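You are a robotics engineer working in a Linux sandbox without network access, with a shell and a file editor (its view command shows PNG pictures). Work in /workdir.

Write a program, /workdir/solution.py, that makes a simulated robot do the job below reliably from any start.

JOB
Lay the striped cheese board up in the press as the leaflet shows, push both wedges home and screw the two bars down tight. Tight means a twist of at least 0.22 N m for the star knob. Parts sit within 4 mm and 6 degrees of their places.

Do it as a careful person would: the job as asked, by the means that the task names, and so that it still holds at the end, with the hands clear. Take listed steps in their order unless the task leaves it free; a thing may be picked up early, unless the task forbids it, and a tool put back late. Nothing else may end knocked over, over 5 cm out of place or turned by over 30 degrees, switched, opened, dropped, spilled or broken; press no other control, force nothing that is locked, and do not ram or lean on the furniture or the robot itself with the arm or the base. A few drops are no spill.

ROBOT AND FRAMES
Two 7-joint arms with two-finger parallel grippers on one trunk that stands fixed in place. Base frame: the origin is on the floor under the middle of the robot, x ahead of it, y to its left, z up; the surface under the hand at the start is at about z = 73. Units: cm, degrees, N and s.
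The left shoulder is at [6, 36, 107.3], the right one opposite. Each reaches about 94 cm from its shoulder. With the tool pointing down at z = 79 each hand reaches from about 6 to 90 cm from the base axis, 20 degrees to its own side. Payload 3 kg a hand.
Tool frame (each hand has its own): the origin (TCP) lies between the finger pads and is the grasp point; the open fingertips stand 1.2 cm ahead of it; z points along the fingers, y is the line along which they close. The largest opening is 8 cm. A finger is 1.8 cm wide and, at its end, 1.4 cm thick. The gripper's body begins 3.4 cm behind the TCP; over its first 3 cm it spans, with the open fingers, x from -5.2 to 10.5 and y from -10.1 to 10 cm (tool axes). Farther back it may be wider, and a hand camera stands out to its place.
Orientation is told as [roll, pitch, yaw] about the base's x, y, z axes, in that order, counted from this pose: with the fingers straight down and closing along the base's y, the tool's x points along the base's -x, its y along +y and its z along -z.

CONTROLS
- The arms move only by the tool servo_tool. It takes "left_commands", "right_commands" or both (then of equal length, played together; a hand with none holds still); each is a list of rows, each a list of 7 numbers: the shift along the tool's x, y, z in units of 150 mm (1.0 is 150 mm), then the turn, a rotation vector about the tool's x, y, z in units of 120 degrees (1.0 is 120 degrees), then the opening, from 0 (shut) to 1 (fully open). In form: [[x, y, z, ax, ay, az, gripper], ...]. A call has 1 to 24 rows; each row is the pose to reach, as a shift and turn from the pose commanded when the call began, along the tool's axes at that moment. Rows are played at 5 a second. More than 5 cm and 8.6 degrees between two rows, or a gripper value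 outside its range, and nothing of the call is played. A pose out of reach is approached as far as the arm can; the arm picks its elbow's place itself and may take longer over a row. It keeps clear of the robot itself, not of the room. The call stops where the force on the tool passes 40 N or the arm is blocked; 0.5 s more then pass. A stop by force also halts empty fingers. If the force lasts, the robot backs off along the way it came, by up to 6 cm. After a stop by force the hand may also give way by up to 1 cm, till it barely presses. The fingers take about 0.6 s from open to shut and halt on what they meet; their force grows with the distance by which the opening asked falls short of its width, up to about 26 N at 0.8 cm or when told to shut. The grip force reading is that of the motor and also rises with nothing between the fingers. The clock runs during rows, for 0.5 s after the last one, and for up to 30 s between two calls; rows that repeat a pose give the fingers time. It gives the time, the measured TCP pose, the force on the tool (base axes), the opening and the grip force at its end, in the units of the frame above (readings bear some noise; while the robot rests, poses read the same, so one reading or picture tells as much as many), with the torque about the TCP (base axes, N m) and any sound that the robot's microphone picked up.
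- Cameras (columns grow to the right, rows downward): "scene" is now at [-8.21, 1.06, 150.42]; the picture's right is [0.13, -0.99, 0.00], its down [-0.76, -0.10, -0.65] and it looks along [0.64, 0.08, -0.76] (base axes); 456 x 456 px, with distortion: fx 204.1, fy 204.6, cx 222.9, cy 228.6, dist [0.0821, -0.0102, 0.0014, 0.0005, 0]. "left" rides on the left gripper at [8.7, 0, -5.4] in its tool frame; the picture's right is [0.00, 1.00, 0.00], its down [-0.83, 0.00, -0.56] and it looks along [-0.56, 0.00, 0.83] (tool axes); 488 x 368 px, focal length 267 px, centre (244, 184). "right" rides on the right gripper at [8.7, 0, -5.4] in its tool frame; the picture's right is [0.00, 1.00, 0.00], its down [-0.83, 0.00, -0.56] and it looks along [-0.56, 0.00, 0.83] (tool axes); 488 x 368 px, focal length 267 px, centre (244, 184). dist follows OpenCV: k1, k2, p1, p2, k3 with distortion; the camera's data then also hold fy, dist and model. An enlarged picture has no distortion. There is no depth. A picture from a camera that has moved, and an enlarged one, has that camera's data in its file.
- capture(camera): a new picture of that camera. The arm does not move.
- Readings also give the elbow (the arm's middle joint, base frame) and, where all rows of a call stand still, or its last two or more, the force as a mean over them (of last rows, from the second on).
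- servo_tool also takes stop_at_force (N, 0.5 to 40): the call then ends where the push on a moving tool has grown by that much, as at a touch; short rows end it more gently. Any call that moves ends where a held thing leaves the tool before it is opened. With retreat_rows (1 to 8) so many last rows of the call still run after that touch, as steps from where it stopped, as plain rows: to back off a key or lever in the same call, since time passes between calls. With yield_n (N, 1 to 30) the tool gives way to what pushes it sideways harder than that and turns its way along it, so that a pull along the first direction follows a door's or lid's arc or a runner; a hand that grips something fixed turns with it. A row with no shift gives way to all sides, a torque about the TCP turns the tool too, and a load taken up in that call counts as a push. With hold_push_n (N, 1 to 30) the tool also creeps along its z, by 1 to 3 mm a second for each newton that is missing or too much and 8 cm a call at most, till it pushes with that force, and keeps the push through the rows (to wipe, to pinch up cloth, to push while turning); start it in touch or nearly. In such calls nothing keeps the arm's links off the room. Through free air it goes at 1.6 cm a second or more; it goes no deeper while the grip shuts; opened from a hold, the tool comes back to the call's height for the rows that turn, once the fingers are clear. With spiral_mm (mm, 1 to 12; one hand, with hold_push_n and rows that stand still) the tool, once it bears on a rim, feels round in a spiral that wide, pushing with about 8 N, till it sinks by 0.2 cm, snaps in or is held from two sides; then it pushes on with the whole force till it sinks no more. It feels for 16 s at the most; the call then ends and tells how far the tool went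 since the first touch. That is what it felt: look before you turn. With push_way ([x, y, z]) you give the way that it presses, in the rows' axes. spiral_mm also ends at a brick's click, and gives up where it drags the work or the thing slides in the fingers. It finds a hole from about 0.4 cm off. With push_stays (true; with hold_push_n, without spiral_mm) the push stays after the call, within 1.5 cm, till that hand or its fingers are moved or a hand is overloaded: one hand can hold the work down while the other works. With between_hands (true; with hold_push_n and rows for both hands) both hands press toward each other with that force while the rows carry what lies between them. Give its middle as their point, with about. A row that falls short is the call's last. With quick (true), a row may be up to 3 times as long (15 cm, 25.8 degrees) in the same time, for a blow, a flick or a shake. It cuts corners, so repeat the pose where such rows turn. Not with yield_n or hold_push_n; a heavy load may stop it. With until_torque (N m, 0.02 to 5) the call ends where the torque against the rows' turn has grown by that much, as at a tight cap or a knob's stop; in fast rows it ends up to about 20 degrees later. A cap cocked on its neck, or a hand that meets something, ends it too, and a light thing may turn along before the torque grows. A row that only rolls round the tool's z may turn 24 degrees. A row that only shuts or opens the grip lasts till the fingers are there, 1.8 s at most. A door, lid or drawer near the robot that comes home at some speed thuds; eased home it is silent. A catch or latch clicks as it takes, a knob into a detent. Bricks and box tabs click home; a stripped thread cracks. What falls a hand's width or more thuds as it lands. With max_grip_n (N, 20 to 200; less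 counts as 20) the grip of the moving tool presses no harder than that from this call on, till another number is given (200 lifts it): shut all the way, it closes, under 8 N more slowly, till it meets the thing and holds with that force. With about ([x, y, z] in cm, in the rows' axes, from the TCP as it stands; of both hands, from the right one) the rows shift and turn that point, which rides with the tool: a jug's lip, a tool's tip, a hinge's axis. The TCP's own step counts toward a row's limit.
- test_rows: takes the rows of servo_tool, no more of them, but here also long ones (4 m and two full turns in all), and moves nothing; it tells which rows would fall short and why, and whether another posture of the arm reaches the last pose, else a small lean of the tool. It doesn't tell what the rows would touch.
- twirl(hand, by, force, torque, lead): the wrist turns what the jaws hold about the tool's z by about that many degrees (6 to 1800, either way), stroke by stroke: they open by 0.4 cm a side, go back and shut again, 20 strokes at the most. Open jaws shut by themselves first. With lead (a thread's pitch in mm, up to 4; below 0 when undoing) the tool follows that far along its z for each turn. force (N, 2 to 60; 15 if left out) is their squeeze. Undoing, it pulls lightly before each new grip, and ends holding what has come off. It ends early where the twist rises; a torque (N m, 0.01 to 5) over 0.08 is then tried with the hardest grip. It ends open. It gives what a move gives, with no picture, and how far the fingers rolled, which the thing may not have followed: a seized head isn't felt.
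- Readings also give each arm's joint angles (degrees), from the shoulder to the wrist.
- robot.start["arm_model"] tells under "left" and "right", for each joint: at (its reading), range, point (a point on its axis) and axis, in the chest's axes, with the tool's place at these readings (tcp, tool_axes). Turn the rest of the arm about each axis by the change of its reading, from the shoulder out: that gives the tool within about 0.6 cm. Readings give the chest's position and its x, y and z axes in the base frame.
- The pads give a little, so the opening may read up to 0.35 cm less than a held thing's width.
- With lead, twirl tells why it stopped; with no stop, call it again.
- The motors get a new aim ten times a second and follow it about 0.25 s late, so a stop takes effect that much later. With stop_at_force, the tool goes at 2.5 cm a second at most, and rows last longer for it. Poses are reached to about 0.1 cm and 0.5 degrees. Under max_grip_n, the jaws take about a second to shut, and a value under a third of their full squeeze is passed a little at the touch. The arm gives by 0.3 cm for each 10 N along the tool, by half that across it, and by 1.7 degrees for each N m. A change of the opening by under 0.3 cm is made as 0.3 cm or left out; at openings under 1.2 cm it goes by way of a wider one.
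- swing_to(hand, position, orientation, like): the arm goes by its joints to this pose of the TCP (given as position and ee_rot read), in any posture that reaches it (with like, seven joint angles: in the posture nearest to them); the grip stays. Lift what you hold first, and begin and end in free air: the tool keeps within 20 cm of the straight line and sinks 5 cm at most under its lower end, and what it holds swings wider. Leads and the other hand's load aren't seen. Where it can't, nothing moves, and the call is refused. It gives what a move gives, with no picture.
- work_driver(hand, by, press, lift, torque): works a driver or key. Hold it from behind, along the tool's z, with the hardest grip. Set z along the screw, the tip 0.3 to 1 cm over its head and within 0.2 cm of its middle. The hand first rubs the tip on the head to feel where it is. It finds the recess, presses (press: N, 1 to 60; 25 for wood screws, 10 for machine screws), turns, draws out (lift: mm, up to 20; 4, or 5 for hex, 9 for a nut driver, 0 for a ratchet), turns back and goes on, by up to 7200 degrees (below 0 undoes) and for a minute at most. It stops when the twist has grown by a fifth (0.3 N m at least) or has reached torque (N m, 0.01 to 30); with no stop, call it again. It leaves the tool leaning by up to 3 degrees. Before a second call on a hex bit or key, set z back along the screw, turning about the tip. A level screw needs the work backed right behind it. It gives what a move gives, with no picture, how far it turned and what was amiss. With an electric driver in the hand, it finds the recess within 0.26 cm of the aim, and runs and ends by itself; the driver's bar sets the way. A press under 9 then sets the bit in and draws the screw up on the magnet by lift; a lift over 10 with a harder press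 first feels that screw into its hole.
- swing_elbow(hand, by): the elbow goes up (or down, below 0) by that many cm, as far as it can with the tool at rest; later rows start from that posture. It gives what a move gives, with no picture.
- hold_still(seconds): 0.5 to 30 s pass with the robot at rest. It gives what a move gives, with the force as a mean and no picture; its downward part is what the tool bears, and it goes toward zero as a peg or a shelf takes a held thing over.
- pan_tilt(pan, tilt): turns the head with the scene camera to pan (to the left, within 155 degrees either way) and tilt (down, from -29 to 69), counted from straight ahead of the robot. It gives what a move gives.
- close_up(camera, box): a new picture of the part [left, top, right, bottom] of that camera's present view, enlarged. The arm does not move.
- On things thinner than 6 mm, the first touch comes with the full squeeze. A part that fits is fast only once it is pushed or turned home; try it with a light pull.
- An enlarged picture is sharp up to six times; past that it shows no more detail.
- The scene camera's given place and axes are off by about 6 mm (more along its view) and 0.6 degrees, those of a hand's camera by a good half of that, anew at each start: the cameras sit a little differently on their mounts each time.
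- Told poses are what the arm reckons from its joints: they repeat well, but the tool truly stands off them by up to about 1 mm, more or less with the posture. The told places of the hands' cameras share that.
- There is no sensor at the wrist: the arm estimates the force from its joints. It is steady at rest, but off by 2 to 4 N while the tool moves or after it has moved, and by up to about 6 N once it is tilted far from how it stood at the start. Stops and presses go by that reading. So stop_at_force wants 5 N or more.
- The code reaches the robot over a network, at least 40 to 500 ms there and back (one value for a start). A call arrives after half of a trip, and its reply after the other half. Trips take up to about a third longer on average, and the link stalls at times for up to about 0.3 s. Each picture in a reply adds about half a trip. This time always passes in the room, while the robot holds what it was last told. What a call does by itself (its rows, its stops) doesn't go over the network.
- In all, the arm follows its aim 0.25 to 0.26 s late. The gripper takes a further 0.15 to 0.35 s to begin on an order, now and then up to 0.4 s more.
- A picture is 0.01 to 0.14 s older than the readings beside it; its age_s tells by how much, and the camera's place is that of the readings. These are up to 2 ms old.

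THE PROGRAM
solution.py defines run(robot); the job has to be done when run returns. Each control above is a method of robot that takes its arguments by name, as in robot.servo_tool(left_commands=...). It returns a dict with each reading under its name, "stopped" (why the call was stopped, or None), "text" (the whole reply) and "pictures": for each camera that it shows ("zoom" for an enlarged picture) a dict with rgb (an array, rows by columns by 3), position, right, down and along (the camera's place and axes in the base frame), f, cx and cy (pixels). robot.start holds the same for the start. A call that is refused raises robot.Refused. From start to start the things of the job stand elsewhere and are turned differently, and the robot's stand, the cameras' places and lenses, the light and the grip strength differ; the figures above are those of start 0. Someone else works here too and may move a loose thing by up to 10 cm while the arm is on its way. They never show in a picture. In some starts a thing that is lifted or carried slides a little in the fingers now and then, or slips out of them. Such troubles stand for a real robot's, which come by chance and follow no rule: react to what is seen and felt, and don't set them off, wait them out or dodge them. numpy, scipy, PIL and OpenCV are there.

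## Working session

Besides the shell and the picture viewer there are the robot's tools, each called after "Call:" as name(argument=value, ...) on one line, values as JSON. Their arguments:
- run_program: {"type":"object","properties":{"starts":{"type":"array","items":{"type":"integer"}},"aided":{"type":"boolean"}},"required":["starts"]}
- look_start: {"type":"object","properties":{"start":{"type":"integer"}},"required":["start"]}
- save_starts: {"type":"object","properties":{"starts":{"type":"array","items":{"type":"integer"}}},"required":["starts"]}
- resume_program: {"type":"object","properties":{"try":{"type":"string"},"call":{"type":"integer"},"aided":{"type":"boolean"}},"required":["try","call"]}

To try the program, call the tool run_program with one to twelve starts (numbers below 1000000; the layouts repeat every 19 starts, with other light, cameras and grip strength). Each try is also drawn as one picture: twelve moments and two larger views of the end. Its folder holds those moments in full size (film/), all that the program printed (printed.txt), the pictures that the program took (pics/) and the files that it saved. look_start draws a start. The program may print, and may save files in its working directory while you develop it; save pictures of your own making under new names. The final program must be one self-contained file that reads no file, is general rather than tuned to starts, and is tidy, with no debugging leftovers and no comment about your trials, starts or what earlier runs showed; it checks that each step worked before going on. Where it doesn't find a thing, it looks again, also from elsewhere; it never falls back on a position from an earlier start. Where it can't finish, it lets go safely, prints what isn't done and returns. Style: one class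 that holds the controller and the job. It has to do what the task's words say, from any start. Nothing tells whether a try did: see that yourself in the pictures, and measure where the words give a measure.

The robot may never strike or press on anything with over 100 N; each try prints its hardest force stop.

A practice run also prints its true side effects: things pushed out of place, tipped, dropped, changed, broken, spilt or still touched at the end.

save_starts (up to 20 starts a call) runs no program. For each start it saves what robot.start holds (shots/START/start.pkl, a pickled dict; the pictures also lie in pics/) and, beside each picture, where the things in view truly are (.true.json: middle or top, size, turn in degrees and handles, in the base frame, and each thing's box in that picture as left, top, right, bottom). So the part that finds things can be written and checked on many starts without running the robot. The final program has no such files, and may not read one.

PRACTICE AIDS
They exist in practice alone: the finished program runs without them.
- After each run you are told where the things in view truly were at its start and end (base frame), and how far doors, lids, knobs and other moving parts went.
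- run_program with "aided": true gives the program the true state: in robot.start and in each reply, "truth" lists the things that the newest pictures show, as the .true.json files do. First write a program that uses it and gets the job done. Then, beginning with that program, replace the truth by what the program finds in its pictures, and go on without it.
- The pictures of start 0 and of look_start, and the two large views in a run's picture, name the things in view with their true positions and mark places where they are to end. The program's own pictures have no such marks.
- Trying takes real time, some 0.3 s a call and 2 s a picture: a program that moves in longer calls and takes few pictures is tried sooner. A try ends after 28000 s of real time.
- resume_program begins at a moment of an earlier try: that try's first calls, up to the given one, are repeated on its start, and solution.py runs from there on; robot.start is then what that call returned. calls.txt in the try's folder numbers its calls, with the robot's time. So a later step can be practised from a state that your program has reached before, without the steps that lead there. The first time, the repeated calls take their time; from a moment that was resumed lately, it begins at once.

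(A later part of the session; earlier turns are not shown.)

```bash
cd /workdir; cat src/05_const.py src/55_stock.py src/65_pick.py
```

```text
UP = np.array([0.0, 0.0, 1.0])
SIDE = {"left": 1, "right": -1}

# The robot.
FINGERS_DOWN = np.diag([-1.0, 1.0, -1.0])
CAMERA_MOUNT = np.array([[0, -0.8263, -0.5632, 8.7], [1, 0, 0, 0],
                         [0, -0.5632, 0.8263, -5.4], [0, 0, 0, 1]])
FINGERTIP = 1.22
WIDEST = 8.0
PAD_GIVE = 0.07
FOLDED, WRIST_REACH = 23.5, 71.6
MID_ROLL = -45
PARKED_JOINTS = [-22, -35, 0, 149, 0, 66, -22]

# The press, about the middle of its floor.
FENCE = 11.2
PRESS_FOOT = 2.72
STUD_TOP = 5.2
STUDS = [(8.22, 12.27), (8.22, -12.27), (-8.22, 12.27), (-8.22, -12.27)]
LEAD = 1.25
RUN_DOWN = 1480
TWIST = 0.3
TIGHT = 0.25

# How firmly a fit is held at its first pose, along and about the base axes.
FREE = (0, 0, 0, 0, 0, 0)
LEVEL = (0, 0, 0, 1e6, 1e6, 0)
SLIDING = (0, 0, 1e7, 1e6, 1e6, 0)
RESTING = (600, 600, 1e7, 1e6, 1e6, 20)
IN_FINGERS = (300, 3e3, 1e3, 1e3, 3, 100)
DAMPING = np.array([20, 20, 20, 0.05, 0.05, 0.05])
BENCH = 73.0
OVERHEAD = BENCH + 31

# The leaflet's order of the strips, from the plain rail to the pockets.
PATTERN = ["brown", "cream", "red", "cream", "orange", "brown",
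           "orange", "cream", "red", "cream", "brown"]
COUNTS = Counter(PATTERN, wedge=2, bar=2, knob=4)
BEAMS = ("brown", "orange", "cream", "red", "bar")

# Upper faces in balanced light: log of the lightness L + 16, and a and b as shares of it.
TINTS = {"brown": (3.9, 0.15, 0.19), "orange": (4.27, 0.27, 0.49), "cream": (4.62, 0.0, 0.14),
         "red": (4.08, 0.59, 0.41), "bar": (4.47, 0.07, 0.27), "wedge": (4.19, 0.14, 0.39),
         "knob": (3.6, 0.02, -0.01)}
RAIL_COLOUR = np.array([207.0, 180.0, 142.0])
LEAST_SCORE = 0.36
SURE_SCORE = 0.58
CLEAR_SCORE = 0.7
MOUNT_STIFFNESS = (500, 500, 200, 500, 500, 500)

    # ---------------------------------------------------------------- keeping track of the bench

    def get_to_know_bench(self):
        """Calibrates both cameras and finds the parts, the bare ground and what is in the way."""
        self.mount_error, self.balance = {}, {}
        for hand in SIDE:
            self.rest(hand, self.parking(hand))
        self.press, views, heights = self.spot_press(), [], []
        for hand in SIDE:
            ring, others = self.circle_press(hand), self.overfly(hand, *self.half_bench(hand))
            self.calibrate(hand, ring, others)
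            views += [self.view_of(view.picture, hand) for view in others]
            heights.append(self.press[2, 3])
            del ring, others
            self.rest(hand, self.parking(hand))
        self.press[2, 3] = np.mean(heights)
        edges, surfaces = self.relief(views)
        self.map_ground(surfaces)
        self.map_leaflets(edges)
        doubts = self.take_stock(views, surfaces)
        self.map_ground(surfaces)
        self.map_clutter(edges, surfaces)
        self.settle_doubts(doubts)

    def known(self, but=None):
        return [part for part in self.loose + self.seated if part is not but]

    def lying(self, kind):
        return [part for part in self.loose if part.kind == kind]

    def missing(self):
        return COUNTS - Counter(part.kind for part in self.known())

    def forget(self, part):
        self.loose = [other for other in self.loose if other is not part]

    def take_stock(self, views, surfaces):
        """Adds sure finds of missing parts to the loose ones; gives those that are less sure."""
        def sure(part):
            return part.score > SURE_SCORE and (part.shape.ends or part.at[2, 2] > 0.97)

        def accept(finds):
            for part in filter(sure, finds):
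                if self.missing()[part.kind]:
                    self.loose.append(part)
                    self.log("found", part.kind, part.at[:3, 3], round(bearing(part.at[:3, 0])), round(angle_between(part.at[:3, 2], UP)), part.score)  # DEV
            return [part for part in finds if not sure(part)]

        kinds = [kind for kind in BEAMS if self.missing()[kind]]
        doubts = accept(self.find_beams(views, kinds, self.known())) if kinds else []
        for kind in ("knob", "wedge"):
            if self.missing()[kind]:
                doubts += accept(self.find_small(views, kind, surfaces, self.known()))
        return doubts

    def settle_doubts(self, doubts):
        """Looks closely at the likeliest of some finds, as long as such parts are missing."""
        doubts = [part for part in doubts if self.missing()[part.kind]]
        for part in self.without_doubles(doubts, self.known())[:5 + sum(self.missing().values())]:
            if (self.missing()[part.kind] and self.inspect(part) > 0.42
                    and self.without_doubles([part], self.known())):
                self.loose.append(part)
        self.clutter = self.clutter[self.unexplained(self.clutter, self.loose, 1.1)]

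    def map_ground(self, surfaces):
        mat = self.press[2, 3] - PRESS_FOOT
        bare = (np.abs(surfaces[:, 2] - (BENCH + mat) / 2) < 1.4) & self.unexplained(
            surfaces, self.loose, 1.5)
        feet = []
        for part in self.loose:
            skin = carry(part.at, part.shape.skin)
            feet.append(skin[skin[:, 2] < min(skin[:, 2].min() + 0.4, mat + 0.5)])
        self.ground = np.vstack([surfaces[bare]] + feet)
        self.ground_tree = cKDTree(self.ground[:, :2])
        self.far_edge = np.percentile(self.ground[:, 0], 99) - 2

    def map_leaflets(self, edges):
        """Notes where the slanting leaflets stand, since their drawings look like the parts.

        A sheet that is seen far to one side is taken to go on out of sight.
        """
        tall = edges[edges[:, 2] > self.press[2, 3] + 3]
        spots = np.insert(tall[:, 1:], 2, 1, 1)
        trios = self.chance.integers(len(tall), size=(400, 3))
        planes = (np.linalg.pinv(spots[trios]) @ tall[trios, :1])[..., 0]
        slanting = (np.abs(planes[:, 0]) < 0.6) & (np.abs(planes[:, 1] - 0.6) < 0.35)
        near = (np.abs(spots @ planes.T - tall[:, :1]) < 1) & slanting
        on = near[:, near.sum(0).argmax()]
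        plane, columns = np.linalg.pinv(spots[on]) @ tall[on, 0], []
        seen = tall[np.abs(spots @ plane - tall[:, 0]) < 1.6, 1]
        for side in (-1, 1):
            covered = False
            for y in side * np.arange(0.35, 90, 0.7):
                covered = covered and abs(y) > 42 or all(
                    np.sum(np.abs(seen - y - aside) < 4.5) > 5 for aside in (-4.5, 4.5))
                columns += [y] if covered else []
        self.leaflets = np.reshape([(plane @ (y, z, 1), y, z) for y in columns
                                    for z in np.arange(BENCH, tall[on, 2].max())], (-1, 3))

    def map_clutter(self, edges, surfaces):
        """Keeps what else stands on the bench, with the unseen room behind and over tall things."""
        mat = self.press[2, 3] - PRESS_FOOT
        edges = edges[(edges[:, 2] > mat + 0.8) & self.unexplained(edges, self.loose, 1.1)]
        plain = surfaces[(surfaces[:, 2] > mat + 3) & self.unexplained(surfaces, self.loose, 3.5)]
        if len(edges):
            plain = plain[cKDTree(edges).query(plain)[0] > 2.5]
        points = np.vstack([edges, plain])
        points = points[cKDTree(points).query_ball_point(points, 1.6, return_length=True) > 5]
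        tall = thinned(points[points[:, 2] > mat + 4.5], 1.5)
        behind = np.vstack([tall + (step, 0, 0) for step in np.arange(1.5, 16, 1.5)])
        points = np.vstack([points, behind[~self.ground_at(behind)[1]]])
        points[:, 2] += np.clip(1.2 * (points[:, 2] - mat - 7), 0, 4)
        points = np.vstack([points, self.leaflets, self.beside_bench(tall)])
        self.clutter = thinned(points[np.argsort(-points[:, 2])], (0.7, 0.7, 1000))

    def beside_bench(self, tall):
        """The top of a box round what stands past the bench's end, where only patches are seen."""
        end = np.percentile(self.ground[self.ground[:, 0] < self.press[0, 3], 1], 99.5)
        points = tall[(tall[:, 0] > self.press[0, 3]) & (tall[:, 1] > end + 1.5)]
        if len(points) < 5:
            return points
        return self.level_grid(points.min(0), points.max(0) + (10, 0, 0), 1.2,
                               np.percentile(points[:, 2], 80)).reshape(-1, 3)

    def ground_at(self, points):
        """The height of the bare bench or mat under each point, and whether it was seen there."""
        distances, nearest = self.ground_tree.query(points[:, :2], 7)
        return np.median(self.ground[nearest, 2], 1), distances[:, 2] < 2.5

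    def search_again(self, kind, at):
        """Searches round a pose, then all the bench from ever new places, for a kind of part."""
        first, (x, y) = self.nearest_hand(at), at[:2, 3]
        rounds = [(first, (min(x, 80) - np.array([2, 11]), np.clip(y, -42, 42) + np.r_[-10:11:7]))]
        rounds += [(hand, self.half_bench(hand, shift + self.chance.uniform(0, 2)))
                   for shift in (1, 4, -3) for hand in (first, OTHER[first])]
        for count, (hand, places) in enumerate(rounds):
            self.log("searching", kind, hand)  # DEV
            self.jaws(hand, WIDEST)
            self.travel(hand, self.parking(hand))
            self.straighten(hand)
            views = self.overfly(hand, *places)
            self.loose = [part for part in self.loose if self.still_there(views, part)]
            doubts = self.take_stock(views, self.relief(views)[1])
            self.settle_doubts(doubts)
            if not self.missing()[kind] or count > 1 and self.lying(kind):
                return

    def still_there(self, views, part):
        """Whether a known part is where it was, as far as the views can tell."""
        points = carry(part.at, part.shape.points)
        views = self.best_views(views, points, 7)[::2]
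        views = [view for view in views if self.in_sight(view, points).mean() > 0.7]
        if len(views) < 2 or np.linalg.norm(views[0].camera[:2, 3] - part.at[:2, 3]) > 28:
            return True
        found = self.polished(views, [part], self.blockers(views, points, self.known(part)), 1)
        return found.score > 0.45

    # ---------------------------------------------------------------- picking up

    def nearest_hand(self, at):
        return min(SIDE, key=lambda hand: np.linalg.norm(self.shoulder[hand] - at[:3, 3]))

    def look_twice(self, hand, points, aside):
        """Two close views of some points, from either side of a place with a free line of sight."""
        def blocked(eye):
            gaps = self.clutter[:, None] - np.linspace(points.mean(0), eye, 12)[2:]
            return np.any((np.linalg.norm(gaps[..., :2], axis=2) < 1.3) & (gaps[..., 2] > 0))

        size = np.linalg.norm(np.ptp(points, axis=0))
        pairs = [[points.mean(0) + (-0.45 * size, shift, 17 + 0.12 * size) + way * np.array(aside)
                  for way in (SIDE[hand], -SIDE[hand])] for shift in (0, 4, -4, 8, -8, 11, -11)]
        return [self.look_from(hand, eye, points)
                for eye in min(pairs, key=lambda pair: sum(map(blocked, pair)))]

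    def refound(self, views, part, slide=1.5, roll=0):
        """The part as the views show it near the pose that it was thought to have."""
        blockers = self.blockers(views, carry(part.at, part.shape.skin), self.known(part))
        guesses = [turned(part.at @ spin((roll, 0, 0)), UP * k * 20 / part.shape.half[0])
                   for k in range(-3, 3)]
        near = self.hunt(views, part.shape, guesses, (slide, 1.5, 0.5), 0.25, 2, blockers,
                         spin(UP * bearing(part.at[:3, 0])))
        finds = [self.judged(views, part.kind, at, blockers) for at in [part.at] + near]
        found = self.slid_right(views, self.polished(views, finds, blockers, 3, 0.35), blockers)
        return self.turned_right(views, found, blockers)

    def inspect(self, part, again=True):
        """Measures a loose part from close by, twice if it has moved; gives its score."""
        around = carry(part.at, corners(-part.shape.half - 1.5, part.shape.half + 1.5))
        across = unit(np.cross(UP, part.at[:3, 0])) if part.shape.ends else np.array([0, 1.2, 0])
        views = self.look_twice(self.nearest_hand(part.at), around, 6 * across)
        found = self.refound(views, part)
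        for enough, roll in ((CLEAR_SCORE, 0), (0.55, 30), (0.5, -30)):
            if found.score < enough:
                rival = (self.refound(views, part, 11, roll) if part.shape.ends else
                         self.small_near(views, part.kind, found.at[:3, 3], self.known(part)))
                found = rival if rival.score > found.score + 0.02 else found
        self.log("inspected", part.kind, found.at[:3, 3], found.at[:3, 0], found.at[:3, 2], found.score, self.truth_error(found))  # DEV
        moved = np.linalg.norm((found.at - part.at)[:3, 3]) > 1.5
        part.at, part.score = levelled(found.at, 16 / part.shape.half[0]), found.score
        if again and moved and part.score > 0.3:
            return self.inspect(part, False)
        if not part.shape.ends and self.flatness(views, part.at) > 0.9:
            self.write_off(part)
        return part.score

    def write_off(self, part):
        """Notes that what was taken for a part is something else."""
        self.log("decoy", part.kind, part.at[:3, 3])  # DEV
        if not self.over_press(part.at, 1):
            self.decoys.append((part.kind, part.at))
            part.score = 0

    @staticmethod
    def grasp_in(shape, stance, offset, depth, pitch=0, askew=(0, 0, 0), aside=0, cost=0.0):
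        """A tool's pose on a part, and the grip, or the part's pose in the tool's frame, it gives.

        The tool may come askew and off-centre, since the closing jaws draw the part square.
        """
        points = carry(inverse(stance), shape.points)
        middle, width = (points[:, 1].min() + points[:, 1].max()) / 2, np.ptp(points[:, 1])
        top = points[np.abs(points[:, 1] - middle) > 0.46 * width, 2].max()
        tool = (stance @ pose((-offset, middle, top - depth / 2)) @ spin((0, pitch, 0))
                @ pose(UP * (FINGERTIP - depth / 2), FINGERS_DOWN))
        return Record(grip=inverse(tool), width=width, depth=depth, cost=cost,
                      tool=turned(tool, stance[:3, :3] @ askew) @ pose((0, aside, 0)),
                      trusted=not aside and (shape is not KNOB or abs(askew[0]) < 6))

    def grasps(self, part, depth, draws=0):
        """Ways to take a part from above, the plainest first: the usual ones, or some at random."""
        shape, found = part.shape, []
        if shape.ends:
            skews, offsets, pitches, cants = (0,), (0, -1.5, 1.5, -3.5, 3, 5.5), (0, 12), (0,)
        else:
            skews, offsets, pitches = (0, -15, 15, -30, 30), (0,), (0, 12, 24, 35, 44, 52)
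            cants = (0, -16, 16, -27, 27)
        stances = [stance for stance in shape.stances if (part.at @ stance)[2, 2] > 0.68]
        for stance in stances:
            roll = np.degrees(np.arctan2(*(part.at @ stance)[2, 1:3]))
            ways = itertools.product(
                skews, offsets, {min(depth, deep) for deep in (depth, 1.15, 0.75, 0.3)},
                cants if abs(roll) < 10 else (0, 0.35 * roll, 0.7 * roll, roll),
                {way * pitch for pitch in pitches for way in (-1, 1)}, [0])
            if draws:
                least, most = (-30, -0.7, 0.3, -32, -58, -1.7), (30, 0.7, depth, 32, 58, 1.7)
                ways = self.chance.uniform(least, most, (draws // len(stances), 6))
            for skew, offset, deep, cant, pitch, aside in ways:
                cost = (0.5 * abs(offset) + 2 * abs(aside) + 4 * (depth - deep) + 0.15 * abs(skew)
                        + abs(pitch) * (0.3 if shape.ends else 0.05) + (cant / 12) ** 2
                        + abs(cant - roll) * (0.05 if shape.ends else 0.3)
                        + part.misses * self.chance.uniform(0, 4))
                if deep > 0.7 or abs(pitch) > 30 and abs(cant - roll) < 8:
                    found.append((stance, shape.offset + offset, deep, pitch,
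                                  (cant - roll, 0, skew), aside, cost))
        return (self.grasp_in(shape, *way) for way in sorted(found, key=lambda way: way[-1]))

    @staticmethod
    def span(shape, grip):
        """How wide the jaws have to be for a part that lies so between them."""
        return 2 * np.abs(carry(grip, shape.points)[:, 1]).max()

    def plan_grasp(self, part, step, draws=0, best=None):
        """The best free grasp: one that serves at the seat, else one that can right the part."""
        obstacles = self.obstacles(part.at[:3, 3], 34, part)
        hands = [self.nearest_hand(part.at), OTHER[self.nearest_hand(part.at)]]
        wide = 1.0 if part.shape.ends else 1.4
        for grasp, hand in ((g, h) for g in self.grasps(part, step.depth, draws) for h in hands):
            tool = part.at @ grasp.tool
            if best and best.cost < grasp.cost:
                break
            span = grasp.width if part.shape.ends else self.span(part.shape, inverse(grasp.tool))
            if (span > WIDEST - 0.5 or not self.comfortable(hand, tool)
                    or any(close(tool, tried, 1.2, 12) for tried in self.blocked)):
                continue
            cost = (grasp.cost + (hand != hands[0]) + self.detour(hand, grasp, step)
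                    + 2 * max(self.stretch(hand, tool) + 1.5 - WRIST_REACH, 0)
                    + self.winding(hand, tool) / 400)
            for gap, care, toll in ((0.5, 0.4, 4), (wide, 1.0, 1), (wide, 2.2, 0)):
                opening = min(span + gap, WIDEST)
                if best and best.cost <= cost or self.headroom(tool, opening, obstacles, care) <= 0:
                    break
                if not best or cost + toll < best.cost:
                    best = Record(**dict(vars(grasp), cost=cost + toll), hand=hand, part=part,
                                  opening=opening)
        return best

    def detour(self, hand, grasp, step):
        """The cost of what has to follow a grasp before the part can go to its seat."""
        if self.placing(hand, grasp, step) is not None:
            return 0
        return 10 + 0.2 * self.ways_to_rest(SHAPES[step.kind], grasp.grip)[0][0]

    @staticmethod
    def backed_off(tool, distance):
        """A pose moved up between the two faces that the fingers hold."""
        return pose(distance * unit(UP - tool[2, 1] * tool[:3, 1])) @ tool

    def close_on(self, grasp):
        """Takes a last look, feels down round the part and grips it."""
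        hand, part = grasp.hand, grasp.part
        self.opening[hand] = grasp.opening
        self.travel(hand, self.backed_off(part.at @ grasp.tool, 4.3))
        views = [self.picture(hand)]
        blockers = self.blockers(views, carry(part.at, part.shape.skin), self.known(part))
        at = self.fit(views, part.shape, part.at, 0.3, RESTING, blockers)
        score = self.judged(views, part.kind, at, blockers).score
        self.log("last look", hand, (at - part.at)[:3, 3], score, "cost", grasp.cost, "rot", self.reading[hand + "_ee_rot"], "grip", grasp.grip[:3, 3])  # DEV
        part.misses += 1
        if score < LEAST_SCORE / part.misses:
            raise InterruptedError(f"the {part.kind} is not where it was")
        part.at = at
        self.settle(hand, self.backed_off(at @ grasp.tool, 2.5))
        self.touch(hand, at @ grasp.tool, 7, 0.45)
        short = (self.tool(hand) - at @ grasp.tool)[:3, 3]
        if short[2] > max(grasp.depth - 0.7, 0.2):
            self.move(hand, self.backed_off(self.tool(hand), 3), 0.6)
            self.blocked.append(at @ grasp.tool)
            part.misses += 0.5
            raise InterruptedError(f"the fingers find no room round the {part.kind}")
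        self.jaws(hand, 0, max_grip_n=200)
        self.log("closed", self.width(hand), grasp.width, short)  # DEV
        if not 1.4 * part.shape.half.min() < self.width(hand) < grasp.opening - 0.2:
            self.let_go(hand, grasp.opening - self.width(hand))
            raise InterruptedError(f"the fingers missed the {part.kind}")
        other = grasp.grip @ spin((90, 0, 0)) if part.shape.ends else inverse(grasp.tool)
        misfits = [abs(self.span(part.shape, grip) - PAD_GIVE - self.width(hand))
                   for grip in (grasp.grip, other)]
        if misfits[1] < misfits[0] - (0.02 if part.shape.ends else 0.15):
            grasp.grip, grasp.trusted = other, bool(part.shape.ends)
        grasp.grip = pose(-short @ self.tool(hand)[:3, :3] * (1, 0, 1)) @ grasp.grip
        self.held, grasp.width = grasp, self.width(hand)
        self.forget(part)

    def regard_load(self):
        """Measures how the held part lies in the fingers now; gives the view that shows it."""
        def merit(at):
            slide = np.abs(carry(at, shape.points) - carry(held.grip, shape.points)).max()
            return (0.7 * self.support(views, shape.fine, at)
                    + 0.3 * self.support(views, shape.tips, at) - 0.12 * np.sqrt(slide))

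        held, shape = self.held, self.held.part.shape
        view = self.picture(held.hand)
        if self.width(held.hand) < 0.8:
            raise InterruptedError(f"the {held.part.kind} slipped out")
        views = [Record(**dict(vars(view), camera=inverse(self.tool(held.hand)) @ view.camera))]
        if shape.ends:
            views[0].free = np.pad(np.ones_like(view.free[3:-3, 3:-3]), 3)
        pitches, keep = (np.arange(-16, 17), 5) if shape.ends else (0.8 * np.arange(-8, 9), 3)
        guesses = [spin((0, pitch * 11 / shape.half.max(), 0)) @ held.grip for pitch in pitches]
        guesses = [held.grip] + self.hunt(views, shape.fine, guesses, (2, 0, 1), 0.15, keep)
        best = max((self.fit(views, shape.fine, at, 0.3, IN_FINGERS) for at in guesses), key=merit)
        self.log("load", self.width(held.hand), np.array([merit(best)]), (best - held.grip)[:3, 3], turn_of(best @ inverse(held.grip)), self.truth_error(Record(kind=held.part.kind, at=self.tool(held.hand) @ best)))  # DEV
        if merit(best) > 0.33:
            held.grip = best
        return view

    def take_up(self, step):
        """Picks up the handiest part for a step, or makes room round one if none is free."""
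        parts, seat = self.lying(step.kind), self.press @ step.seat

        def effort(part):
            grasp = self.plan_grasp(part, step)
            return ((grasp.cost if grasp else 60) + 20 * max(SURE_SCORE - part.score, 0)
                    + 0.03 * np.linalg.norm((part.at - seat)[:3, 3]))

        fresh = [part for part in parts if part is self.stray]
        part = self.stray = fresh[0] if fresh else min(parts, key=effort)
        if self.inspect(part) < SURE_SCORE:
            part.doubts += 1
            if part.doubts > 7:
                self.write_off(part)
        if part.score < 0.33:
            self.forget(part)
            self.lost = part
        elif self.on_track(part, step):
            self.forget(part)
            self.finish(self.nearest_hand(seat), part, step)
        else:
            grasp = self.plan_grasp(part, step)
            if not part.shape.ends and (grasp is None or grasp.cost > 20):
                grasp = self.plan_grasp(part, step, 12000, grasp)
            if grasp is None or part.misses > 2:
                self.drag(part)
            else:
                self.close_on(grasp)
                self.lift(grasp.hand, part)

    def lift(self, hand, part):
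        """Raises the part just gripped, unless it turns out to be fast to something."""
        start = self.tool(hand)
        if self.touch(hand, self.backed_off(start, 3.5), 9, 0.5):
            self.jaws(hand, 0)
            if self.width(hand) > 0.8:
                self.touch(hand, start, 20, 0.25)
                self.loose.append(part)
                self.let_go(hand)
                raise InterruptedError(f"the {part.kind} is stuck")
        part.misses, part.doubts, self.blocked = 0, 0, []
        self.regard_load()
```

```bash
cd /workdir && cat lg.sh pk.py; ./lg.sh 035_start127 9 70 210
```

```text
#!/bin/bash
# lg.sh run_glob checkpoint lines [width]   or  lg.sh run t=T lines
if [[ $2 == t=* ]]; then C="\$1+0>=${2#t=}{p=1} p"; else C="/CHECKPOINT $2 /{p=1} p"; fi
grep -v "^   call" runs/$1/log.txt | awk "$C" | head -$3 | sed 's/  */ /g; s/\[ /[/g; s/ \]/]/g; s/np.float64//; s/array//; s/and): the force on the tool changed by as muc/F/; s/ERR \[[^]]*[0-9][0-9]\.[^]]*\].*//' | cut -c1-${4:-160}
from off import *
a=sys.argv[1:]; fs=[f for i in range(0,len(a),3) for f in timed('runs/'+a[i],float(a[i+1]),float(a[i+2]))]; print([os.path.basename(f) for f in fs])
sheet([cv2.resize(cv2.imread(f),(440,332),interpolation=cv2.INTER_AREA) for f in fs],min(4,len(fs)))
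698 CHECKPOINT 9 call 448
698 STEP cream [0. -5.3 1.1]
698 joints [32. 36. 12.] [-25. -30. 2.]
698 searching cream right
717 found cream [46.06 18.47 74.] 90 94 0.72
717 joints [-4. -31. -18.] [-4. 10. 27.]
731 inspected cream [46.01 18.33 73.65] [-0. 1. 0.] [1. 0. 0.01] 0.75 
731 drag cream [-1. 0. 0.] 2.15 0 ((7.105427357601002e-15), ([0., -0., 0.]))
744 dragged [-2.61 -0.04 0.03] 0.04 [-2.9 0.7 6.5] None
746 joints [17. 17. 7.] [-23. -30. 1.]
746 searching cream left
764 found bar [39.75 12.44 74.13] 96 6 0.79
764 joints [18. -15. 19.] [-23. -30. 1.]
772 inspected cream [44.08 18.14 73.66] [0.06 1. 0.] [1. -0.06 0.02] 0.72 
772 drag cream [-0.26 -0.97 0.] 1.01 0 ((36.00000000000002), ([0., -0., 0.]))
786 dragged [-0.54 -2.49 0.03] 0.02 [-0.5 -4.1 5.3] None
788 joints [21. 18. 6.] [-23. -30. 1.]
788 searching cream left
805 found bar [39.29 12.39 74.08] -85 1 0.79
805 joints [29. -12. 11.] [-23. -30. 1.]
814 inspected cream [43.54 15.73 73.67] [0.06 1. 0.] [1. -0.06 0.01] 0.76 
814 drag cream [-0. -1. 0.] 0.99 0 ((1.7763568394002505e-14), ([0., -0., 0.]))
828 dragged [0.03 -2.54 -0.] 0.01 [-0.3 -3.6 6.2] None
829 joints [25. 19. 5.] [-23. -30. 1.]
829 searching cream left
848 joints [28. -10. 15.] [-23. -30. 1.]
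854 inspected cream [43.5 13.28 73.65] [0.06 1. 0.] [1. -0.06 0.01] 0.73 
854 drag cream [0. 1. 0.] 1.06 0 ((-1.7763568394002505e-14), ([0., -0., 0.]))
867 dragged [0.04 2.43 0.02] 0.01 [0.4 0.3 6.3] None
869 joints [18. 18. 8.] [-23. -30. 1.]
869 searching cream left
887 joints [20. -12. 21.] [-23. -30. 1.]
893 inspected cream [43.52 15.74 73.63] [0.06 1. 0.] [1. -0.06 0.02] 0.76 
893 drag cream [-0. -1. 0.] 1.09 0 ((-3.552713678800501e-15), ([0., -0., 0.]))
907 dragged [0.04 -2.62 0.03] 0.05 [0. -2.7 6.7] None
908 joints [18. 20. 11.] [-23. -30. 1.]
908 searching cream left
927 joints [18. -10. 24.] [-23. -30. 0.]
933 inspected cream [43.54 13.28 73.66] [0.06 1. 0.] [1. -0.06 0.01] 0.71 
933 drag cream [0. 1. 0.] 1.02 0 ((-7.105427357601002e-15), ([0., -0., 0.]))
946 dragged [0.06 2.54 0.03] 0.02 [-0.3 1.1 7.] None
948 joints [11. 18. 13.] [-23. -30. 0.]
948 searching cream left
966 joints [11. -13. 29.] [-23. -30. 0.]
972 inspected cream [43.51 15.7 73.62] [0.06 1. 0.] [1. -0.06 0.01] 0.77 
972 drag cream [-0. -1. 0.] 1.15 0 ((-3.552713678800501e-15), ([0., -0., 0.]))
985 dragged [0.02 -2.58 0.04] 0.08 [-0.5 -4.1 5.2] None
987 joints [12. 20. 16.] [-23. -30. 0.]
987 searching cream left
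1005 joints [10. -11. 32.] [-23. -30. 0.]
1012 inspected cream [43.46 13.27 73.62] [0.06 1. 0.] [1. -0.06 0.01] 0.74 
1012 drag cream [0. 1. 0.] 1.17 0 ((3.552713678800501e-15), ([0., -0., 0.]))
1025 dragged [0.05 2.41 0.06] 0.08 [-0.2 0.7 8.3] None
1027 joints [6. 19. 18.] [-23. -30. 0.]
1027 searching cream left
1045 straighten left [3.8, -13.8, 36.1, 133.6, 20.1, 74.2, 29.3]
1052 straightened [-29.4, -30.2, 6.8, 153.1, 4.2, 57.1, -25.8] None
1052 joints [-29. -30. 7.] [-23. -30. 0.]
1058 inspected cream [43.47 15.69 73.64] [0.06 1. 0.] [1. -0.06 0.01] 0.75 
1058 drag cream [-0. -1. 0.] 1.07 0 ((1.0658141036401503e-14), ([0., -0., 0.]))
1071 dragged [-0.01 -2.58 0.03] 0.05 [-0.3 -2.6 6.4] None
1073 joints [-7. 24. 31.] [-23. -30. 0.]
1073 searching cream left
1091 straighten left [-17.9, -18.0, 57.3, 131.4, 26.8, 76.6, 25.3]
1097 straightened [-29.4, -30.3, 6.9, 153.2, 4.0, 57.0, -25.8] None
1097 joints [-29. -30. 7.] [-23. -30. 0.]
1104 inspected cream [43.47 13.29 73.63] [0.06 1. 0.] [1. -0.06 0.01] 0.75 
1104 drag cream [0. 1. 0.] 1.13 0 ((1.7763568394002505e-14), ([0., -0., 0.]))
1117 dragged [0.06 2.46 0.04] 0.05 [0.7 1.4 6.7] None
1119 joints [-11. 22. 31.] [-23. -30. 0.]
```

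```bash
cd /workdir && cat src/67_regrip.py; sed -n 1,140p src/70_job.py
```

```text
    # ---------------------------------------------------------------- parts that lie badly

    def ways_out(self, hand, part):
        """Level directions that bring a part into the open and within reach, the best first."""
        skin = carry(part.at, part.shape.skin)
        others = self.obstacles(part.at[:3, 3], 200, part).points
        fixed = np.vstack([self.ground, self.clutter, carry(self.press, PRESS.skin)]
                          + [carry(other.at, other.shape.skin) for other in self.seated])
        trees = [(cKDTree(points[points[:, 2] > skin[:, 2].min() + height, :2]), enough, weight)
                 for points, height, enough, weight in (
                     (fixed, 0.7, 3, 1.0), (others, 0.7, 3, 0.3), (others, 6, 12, 0.3))]

        def openness(points):
            reach = np.linalg.norm((points.mean(0) - self.shoulder[hand])[:2])
            return (sum(weight * np.minimum(tree.query(points[:, :2])[0], enough).mean()
                        for tree, enough, weight in trees)
                    + 0.5 * self.ground_at(points)[1].mean() - 0.3 * max(reach - 76, 0))

        def merit(way):
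            lengthwise = abs(way @ part.at[:3, 0]) * bool(part.shape.ends)
            return sum(openness(skin + way * k) for k in (1, 2, 3, 4.5)) - 1.5 * lengthwise

        return sorted(np.insert(circle(1, 24), 2, 0, 1), key=merit, reverse=True)[:7]

    def dragging(self, hand, part, way):
        """The pose and opening with which a fingertip bears on a part, with room to draw it."""
        skin, obstacles = carry(part.at, part.shape.skin), self.obstacles(part.at[:3, 3], 34, part)
        top = np.r_[skin[skin[:, 2] > skin[:, 2].max() - 0.7, :2].mean(0), skin[:, 2].max()]
        if part.shape.ends:
            top = part.at[:3, 3] + UP * (np.abs(part.at[2, 1:3]) @ part.shape.half[1:])
        outward, best = unit(np.cross(UP, self.shoulder[hand] - top)), None
        for lean, askew, yaw, behind, (opening, pieces) in itertools.product(
                (0, 15, 28, 37, 45), (0, -18, 18), range(0, 360, 12),
                (-0.3,) if part.shape.ends else (0.7, 0, -0.7),
                ((0, (0, 2)), (WIDEST, (0,)), (WIDEST, (2,)))):
            tool = self.hand_pose((0, 0, 0), yaw, turn(UP * askew) @ outward * lean)
            tips = carry(tool, np.vstack([hand_shape(opening).solids[k][0] for k in pieces]))
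            low = tips[:, 2].min()
            tool[:3, 3] = top - behind * way - np.r_[tips[tips[:, 2] < low + 0.15, :2].mean(0), low]
            cost = (lean / 100 + 0.1 * bool(opening) + 0.5 * abs(tool[2, 1]) - 0.7 * behind
                    + 0.3 * max(self.stretch(hand, tool) + 1.5 - WRIST_REACH, 0))
            if best and best.cost <= cost or not self.comfortable(hand, tool):
                continue
            for care, weight in ((0.5, 3), (1.2, 0.5), (2.2, 0.2)):
                room = min(self.headroom(pose(way * k) @ tool, opening, obstacles, care) + k / 4
                           for k in (0, 4.5))
                cost += weight * np.clip(0.5 - room, 0, 2.5)
            if cost < (best.cost if best else 6):
                best = Record(tool=tool, opening=opening, way=way, cost=cost)
        return best

    def drag(self, part):
        """Draws a hemmed-in part into the open with a fingertip on its top.

        It is then looked for like a lost one, since its neighbours may have moved along.
        """
        hand = self.nearest_hand(part.at)
        self.lost, part.misses, self.blocked = part, 0, []
        plans = (self.dragging(hand, part, way) for way in self.ways_out(hand, part))
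        plan = next(filter(None, plans), None)
        if plan is None:
            raise InterruptedError(f"a {part.kind} lies where no hand can get at it")
        self.log("drag", part.kind, plan.way, plan.cost, plan.opening, self.heading(hand, plan.tool)[:2])  # DEV
        self.opening[hand] = plan.opening
        self.travel(hand, raised(plan.tool, 3))
        self.touch(hand, raised(plan.tool, -1.5), 5, 0.2)
        start = self.tool(hand)
        stroke = np.r_[0, 0:4.6:0.35, 4.2:2.2:-0.35] if part.shape.ends else np.r_[0, 0:5.5:0.3]
        self.play(hand, [pose(plan.way * k) @ start for k in stroke],
                  hold_push_n=7, push_way=(-start[2, :3]).tolist(), stop_at_force=20)
        self.log("dragged", (self.tool(hand) - plan.tool)[:3, 3], (start - plan.tool)[2, 3], self.force(hand), self.reading["stopped"])  # DEV
        self.move(hand, raised(self.tool(hand), 3), 1.0)
        part.at = pose(plan.way * 0.8 * stroke[-1]) @ part.at

    def hand_over(self):
        """Passes a beam to the other hand, which takes it by its other two faces."""
        giver, part, shape = self.held.hand, self.held.part, self.held.part.shape
        taker, offset = OTHER[giver], -self.held.grip[0, 3]
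        lean = np.array([SIDE[giver] * 45, 0, 0])
        self.travel(giver, self.hand_pose((50 + offset, 0, BENCH + 24), 180, -lean))
        self.regard_load()
        at = self.tool(giver) @ self.held.grip
        wanted = inverse(self.hand_pose((0, 0, 0), 0, lean)) @ at
        grasp = min((self.grasp_in(shape, stance, max(shape.offset, 9.5 - offset), shape.depth)
                     for stance in shape.stances),
                    key=lambda grasp: np.linalg.norm(turn_of(wanted @ grasp.tool)))
        self.opening[taker] = grasp.width + 1.2
        self.go_over(taker, at @ grasp.tool @ pose((0, 0, -14)))
        self.settle(taker, at @ grasp.tool @ pose((0, 0, -3)))
        if not self.touch(taker, at @ grasp.tool, 9, 0.45):
            self.jaws(taker, 0, max_grip_n=200)
        self.log("handover", self.width(taker), grasp.width, self.reading[taker + "_ee_rot"], self.force(taker), self.force(giver))  # DEV
        if abs(self.width(taker) - grasp.width) < 0.5:
            self.held = Record(**vars(grasp), hand=taker, part=part)
        empty = OTHER[self.held.hand]
        self.jaws(empty, max(self.width(empty), grasp.width) + 1.2)
        self.move(empty, self.tool(empty) @ pose((0, 0, -14)), 2.0)
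        self.park(empty)
        self.regard_load()

    def free_spots(self, shape, axes, near):
        """Poses in which a part, so turned, would lie on bare level ground; the nearest first."""
        spots = self.level_grid((34, -46), (80, 47), 2.0, 0).reshape(-1, 3)
        outline = thinned(shape.skin @ axes.T * (1, 1, 0), 2.0)
        outline = thinned((outline[:, None] + corners((-1.5, -1.5, 0), (1.5, 1.5, 0)))
                          .reshape(-1, 3), 2.0)
        points = (spots[:, None] + outline).reshape(-1, 3)
        heights, seen = (values.reshape(len(spots), -1) for values in self.ground_at(points))
        gaps = cKDTree(self.obstacles(near, 200).points[:, :2]).query(points[:, :2])[0]
        gaps = gaps.reshape(len(spots), -1).min(1)
        spots[:, 2] = np.median(heights, 1) - (shape.points @ axes.T)[:, 2].min()
        costs = (np.linalg.norm(spots - near, axis=1) + 60 * np.ptp(heights, axis=1)
                 + 60 * (1 - seen.mean(1)) - 8 * np.minimum(gaps, 3))
        low, high = np.percentile(self.ground[:, :2], (1, 99), axis=0)
        inside = ((points[:, :2] > low) & (points[:, :2] < high - 3)).reshape(len(spots), -1).all(1)
        fit = inside & (gaps > 1.1) & (np.ptp(heights, axis=1) < 0.8) & (seen.mean(1) > 0.6)
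        return [pose(spot, axes) for spot in spots[fit][np.argsort(costs[fit])]]

    @staticmethod
    def ways_to_rest(shape, grip):
        """How a part so gripped can be laid on level ground, the most nearly upright way first.

        Each way is given as its cost and as the upward direction in the tool's frame.
        """
        ups, ways = shape.ups @ grip[:3, :3].T, [(200, -UP)]
        tilts = arccos(np.max([shape.ups @ twin[:3, 2] for twin in shape.twins], 0))
        for ease in (0, 6, 12):
            leans = np.radians(np.maximum(arccos(-ups[:, 2:]) - ease, 0))
            eased = np.sin(leans) * unit(ups * (1, 1, 0)) - np.cos(leans) * UP
            spare = ((hand_shape(0).body @ eased.T).min(0)
                     - (carry(grip, shape.points) @ eased.T).min(0))
            costs = tilts + ease + 17 * leans[:, 0] + 4 * np.maximum(1.5 - spare, 0)
            fit = (leans[:, 0] < 1) & (spare > 0.35)
            ways += zip(costs[fit], eased[fit])
        return sorted(ways, key=lambda way: way[0])

    def resting_poses(self, step):
        """Places to put the held part down where the hand that is to seat it can take it."""
        held, shape, seat = self.held, self.held.part.shape, self.press @ step.seat
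        shoulders = np.array([self.shoulder[hand] for hand in (held.hand, self.nearest_hand(seat))])
        near = shoulders.mean(0) * (1, 0.7, 0) + (52, 0, BENCH)

        def strain(tool):
            along = abs((tool @ held.grip)[:3, 0] @ seat[:3, 0]) * bool(shape.ends)
            return self.winding(held.hand, pose(near) @ tool) / 150 - along + abs(tool[0, 2])

        def handy(at):
            reaches = np.linalg.norm((shoulders - at[:3, 3])[:, :2], axis=1)
            return (37 < reaches.min() and reaches.max() < 75
                    and self.comfortable(held.hand, at @ inverse(held.grip)))

        for _, up in self.ways_to_rest(shape, held.grip):
            way = self.hand_pose((0, 0, 0), 0, swing(FINGERS_DOWN @ up, UP))
            for tool in sorted((turned(way, UP * yaw) for yaw in range(0, 360, 30)), key=strain):
                spots = self.free_spots(shape, (tool @ held.grip)[:3, :3], near)
                yield from itertools.islice(filter(handy, spots), 25)

    def put_aside(self, step):
        """Sets the held part down in the open, to be taken anew."""
        held = self.held
        for at in self.resting_poses(step):
            tool = at @ inverse(held.grip)
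            if self.headroom(tool, held.width + 1, self.obstacles(at[:3, 3], 34)) > 0:
                break
        else:
            if not held.part.shape.ends:
                raise RuntimeError(f"there is no room to put a {held.part.kind} down")
            self.hand_over()
            return
        self.log("put aside", at[:3, 3], at[:3, 2], self.heading(held.hand, tool)[:2])  # DEV
        self.travel(held.hand, raised(tool, 5))
        self.regard_load()
        if not close(at, tool @ held.grip, 0.6, 6):
            return
        self.touch(held.hand, raised(tool, 0.6), 8, 0.5)
        self.touch(held.hand, raised(self.tool(held.hand), -1.4), 5, 0.2)
        if self.width(held.hand) < 0.8:
            raise InterruptedError(f"the {held.part.kind} slipped out")
        if self.tool(held.hand)[2, 3] > tool[2, 3] + 1.3:
            self.clutter = np.vstack([self.clutter, carry(at, held.part.shape.skin)])
            raise InterruptedError("something lies where the bench was bare")
        held.part.at = self.tool(held.hand) @ held.grip
        self.loose.append(held.part)
        self.let_go(held.hand)

    def change_grip(self, step):
        shape, grip = self.held.part.shape, self.held.grip
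        if shape.ends and max(-(grip @ twin)[2, 2] for twin in shape.twins) < 0.5:
            self.hand_over()
        else:
            self.put_aside(step)

    # ---------------------------------------------------------------- putting in place

    def placing(self, hand, grasp, step):
        """The tool's pose that lands a part so gripped for its step, or None if there is none."""
        if (not grasp.trusted or step.kind == "knob" and abs(grasp.grip[0, 3]) > 0.3
                or step.kind == "wedge" and abs(grasp.grip[1, 1]) < 0.95):
            return None
        tools = [self.press @ step.landing @ twin @ inverse(grasp.grip)
                 for twin in SHAPES[step.kind].twins]
        tools = [tool for tool in tools if angle_between(tool[:3, 2], -UP) < step.lean]
        for tool in sorted(tools, key=lambda tool: self.winding(hand, tool)):
            if self.comfortable(hand, tool) and self.headroom(
                    tool, grasp.width + 0.4, self.obstacles(tool[:3, 3], 22), 0.4) > -0.35:
                return tool
        return None

    def place_press(self, at):
        for part in self.seated:
            part.at = at @ inverse(self.press) @ part.at
        self.press = at

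    def look_at_press(self, hand, also=()):
        """Finds the press anew, since it stands loose; gives the two views."""
        def refined(guess):
            blockers = [moved_planes(guess @ inverse(self.press), planes)
                        for planes in self.solids(self.seated + list(also))[5:]]
            guesses = [turned(guess, UP * yaw) for yaw in (-1.5, 0, 1.5)]
            at = self.hunt(views, PRESS, guesses, (1.2, 1.2, 0), 0.23, 1, blockers)[0]
            at = self.fit(views, PRESS, at, 0.3, SLIDING, blockers)
            self.log("press", hand, at[:3, 3], turn_of(at)[2], self.support(views, PRESS, at, blockers))  # DEV
            return Record(at=at, score=self.support(views, PRESS, at, blockers))

        views = self.look_twice(hand, carry(self.press, corners((-12, -13, 0), (12, 13, 3))),
                                (0, 7, 0))
        finds = [refined(self.press)]
        if finds[0].score < 0.45:
            far = [turned(self.press, UP * yaw) for yaw in range(-30, 31, 3)]
            finds += map(refined, self.hunt(views, PRESS, far, (11, 11, 0), 0.47, 3))
        best = max(finds, key=lambda find: find.score)
        if best.score > LEAST_SCORE:
            self.place_press(best.at)
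        return views

    def aim(self, step):
        """Holds the part near its landing and measures both; gives the tool's pose there."""
        held, views = self.held, []
        above = raised(self.placing(held.hand, held, step), step.clear + 1.5)
        for aside in (-4.5, 4.5) if step.kind == "bar" else (0,):
            go = self.hover if aside else self.travel
            go(held.hand, above @ pose((0, aside, 0)))
            views.append(self.regard_load())
            load = carry(self.tool(held.hand) @ held.grip, 1.06 * held.part.shape.skin)
            ahead = carry(inverse(views[-1].camera), load)[:, 2] > 1
            mask_out(views[-1], project(views[-1], load[ahead]))
        blockers = self.solids(self.seated)[5:]
        fits = [self.fit(views, PRESS, at, 0.25, RESTING, blockers) for at in [self.press]
                + self.hunt(views, PRESS, [self.press], (0.5, 0.5, 0), 0.1, 1, blockers)]
        scores = [self.support(views, PRESS, at, blockers) for at in fits]
        at = fits[1] if scores[1] > scores[0] + 0.03 else fits[0]
        self.log("aim", held.hand, (at - self.press)[:3, 3], turn_of(at)[2], self.support(views, PRESS, at, blockers), at is fits[0])  # DEV
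        if max(scores) > 0.3:
            self.place_press(at)
        else:
            self.look_at_press(OTHER[held.hand])
        return self.placing(held.hand, held, step)

    def set_down(self, step):
        """Feels the held part down onto its landing, each further time a little beside it."""
        held, hand, tool = self.held, self.held.hand, self.aim(step)
        if tool is None:
            return
        nudge = np.array(step.nudges[step.tries % len(step.nudges)])
        step.tries += 1
        tool = turned(pose(self.press[:3, :2] @ nudge[:2]) @ tool, UP * nudge[2])
        if np.linalg.norm((tool - self.tool(hand))[:2, 3]) > 1.5:
            self.travel(hand, raised(tool, step.clear + 1.5))
        self.settle(hand, raised(tool, step.clear + 1))
        self.touch(hand, raised(tool, -0.4), 5, 0.25)
        short = self.tool(hand)[2, 3] - tool[2, 3]
        self.log("down", short, (self.tool(hand) - tool)[:2, 3], self.force(hand), self.reading["stopped"] and self.reading["stopped"][25:70])  # DEV
        before = held.grip
        if held.part.shape.ends or self.width(hand) < 0.8:
            self.regard_load()
        if (short > 0.5 or abs(turn_of(held.grip @ inverse(before))[1]) > 2
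                or step.kind == "wedge" and not self.start_wedge(hand)
                or step.kind == "knob" and not self.start_thread(hand)):
            self.move(hand, raised(self.tool(hand), step.clear + 1.5 - short), 1.0)
            held.trusted = step.tries % 4 > 0
            return
        held.part.at = self.tool(hand) @ held.grip
        if step.kind != "knob":
            self.let_go(hand, 0.55)
        self.finish(hand, held.part, step)

    def on_track(self, part, step):
        """Whether a part lies rightly turned between its landing and its seat."""
        at = inverse(self.press) @ part.at
        offset = (at - step.seat)[:3, 3]
        if step.kind == "knob":
            return np.linalg.norm(offset[:2]) < 0.8 and abs(offset[2]) < 1 and at[2, 2] > 0.85
        track = np.array([[step.seat[:3, 3], step.landing[:3, 3] + 0.01]])
        return (off_lines(at[None, :3, 3], track).min() < (0.7 if step.kind == "bar" else 0.35)
                and any(close(step.seat, at @ twin, 3, 10) for twin in part.shape.twins))

    def pose_at_press(self, hand, place):
        """A hand, this one if it can, and its pose at a place in the press, closing along x."""
        for hand, yaw in itertools.product((hand, OTHER[hand]), (-90, 90)):
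            tool = self.press @ self.hand_pose(place, yaw * SIDE[hand])
            if self.comfortable(hand, tool):
                return hand, tool
        raise RuntimeError("the press is out of reach")

    def push_strip(self, hand, step):
        """Slides a strip against the others with the flanks of both fingers."""
        flank = SHAPES[step.kind].half[1] + 0.9
        begin, end = max(step.landing[1, 3] - flank - 0.5, -9.65), step.seat[1, 3] - flank
        hand, tool = self.pose_at_press(hand, (0, begin, FINGERTIP + 0.5))
        way = self.press[:3, 1]
        self.opening[hand] = 5.2
        self.travel(hand, raised(tool, 4))
        self.settle(hand, raised(tool, 2.2))
        self.touch(hand, tool, 7, 0.45)
        tool = self.tool(hand)
        self.touch(hand, pose(way * (end - begin + 0.12)) @ tool, 6, 0.25)
        self.log("pushed", hand, carry(inverse(self.press), self.tool(hand)[:3, 3]) - (0, end, 1.72), self.force(hand), bool(self.reading["stopped"]))  # DEV
        eased = pose(-0.25 * way) @ self.tool(hand)
        self.play(hand, [eased] + self.line(hand, eased, raised(eased, 4), 1.5))

    def press_wedge(self, hand, step):
        """Pushes a wedge down with the shut fingers till it sinks no more."""
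        hand, tool = self.pose_at_press(hand, step.seat[:3, 3] + UP * (WEDGE.half[2] + FINGERTIP))
        self.opening[hand] = 0
        self.travel(hand, raised(tool, 3.5))
        self.touch(hand, tool, 5, 0.25)
        for force in (20, 30, 30, 30):
            height = self.tool(hand)[2, 3]
            self.play(hand, [self.tool(hand)] * 10, hold_push_n=force)
            self.log("wedge", force, (self.tool(hand) - tool)[:3, 3], self.force(hand))  # DEV
            if force == 30 and height - self.tool(hand)[2, 3] < 0.08:
```

```bash
cd /workdir && python3 pk.py 035_start127 722 732 035_start127 766 773 035_start127 808 815 035_start127 849 855
```

```text
['514_zoom.png', '516_zoom.png', '537_zoom.png', '539_zoom.png', '560_zoom.png', '562_zoom.png', '583_zoom.png', '585_zoom.png']
```

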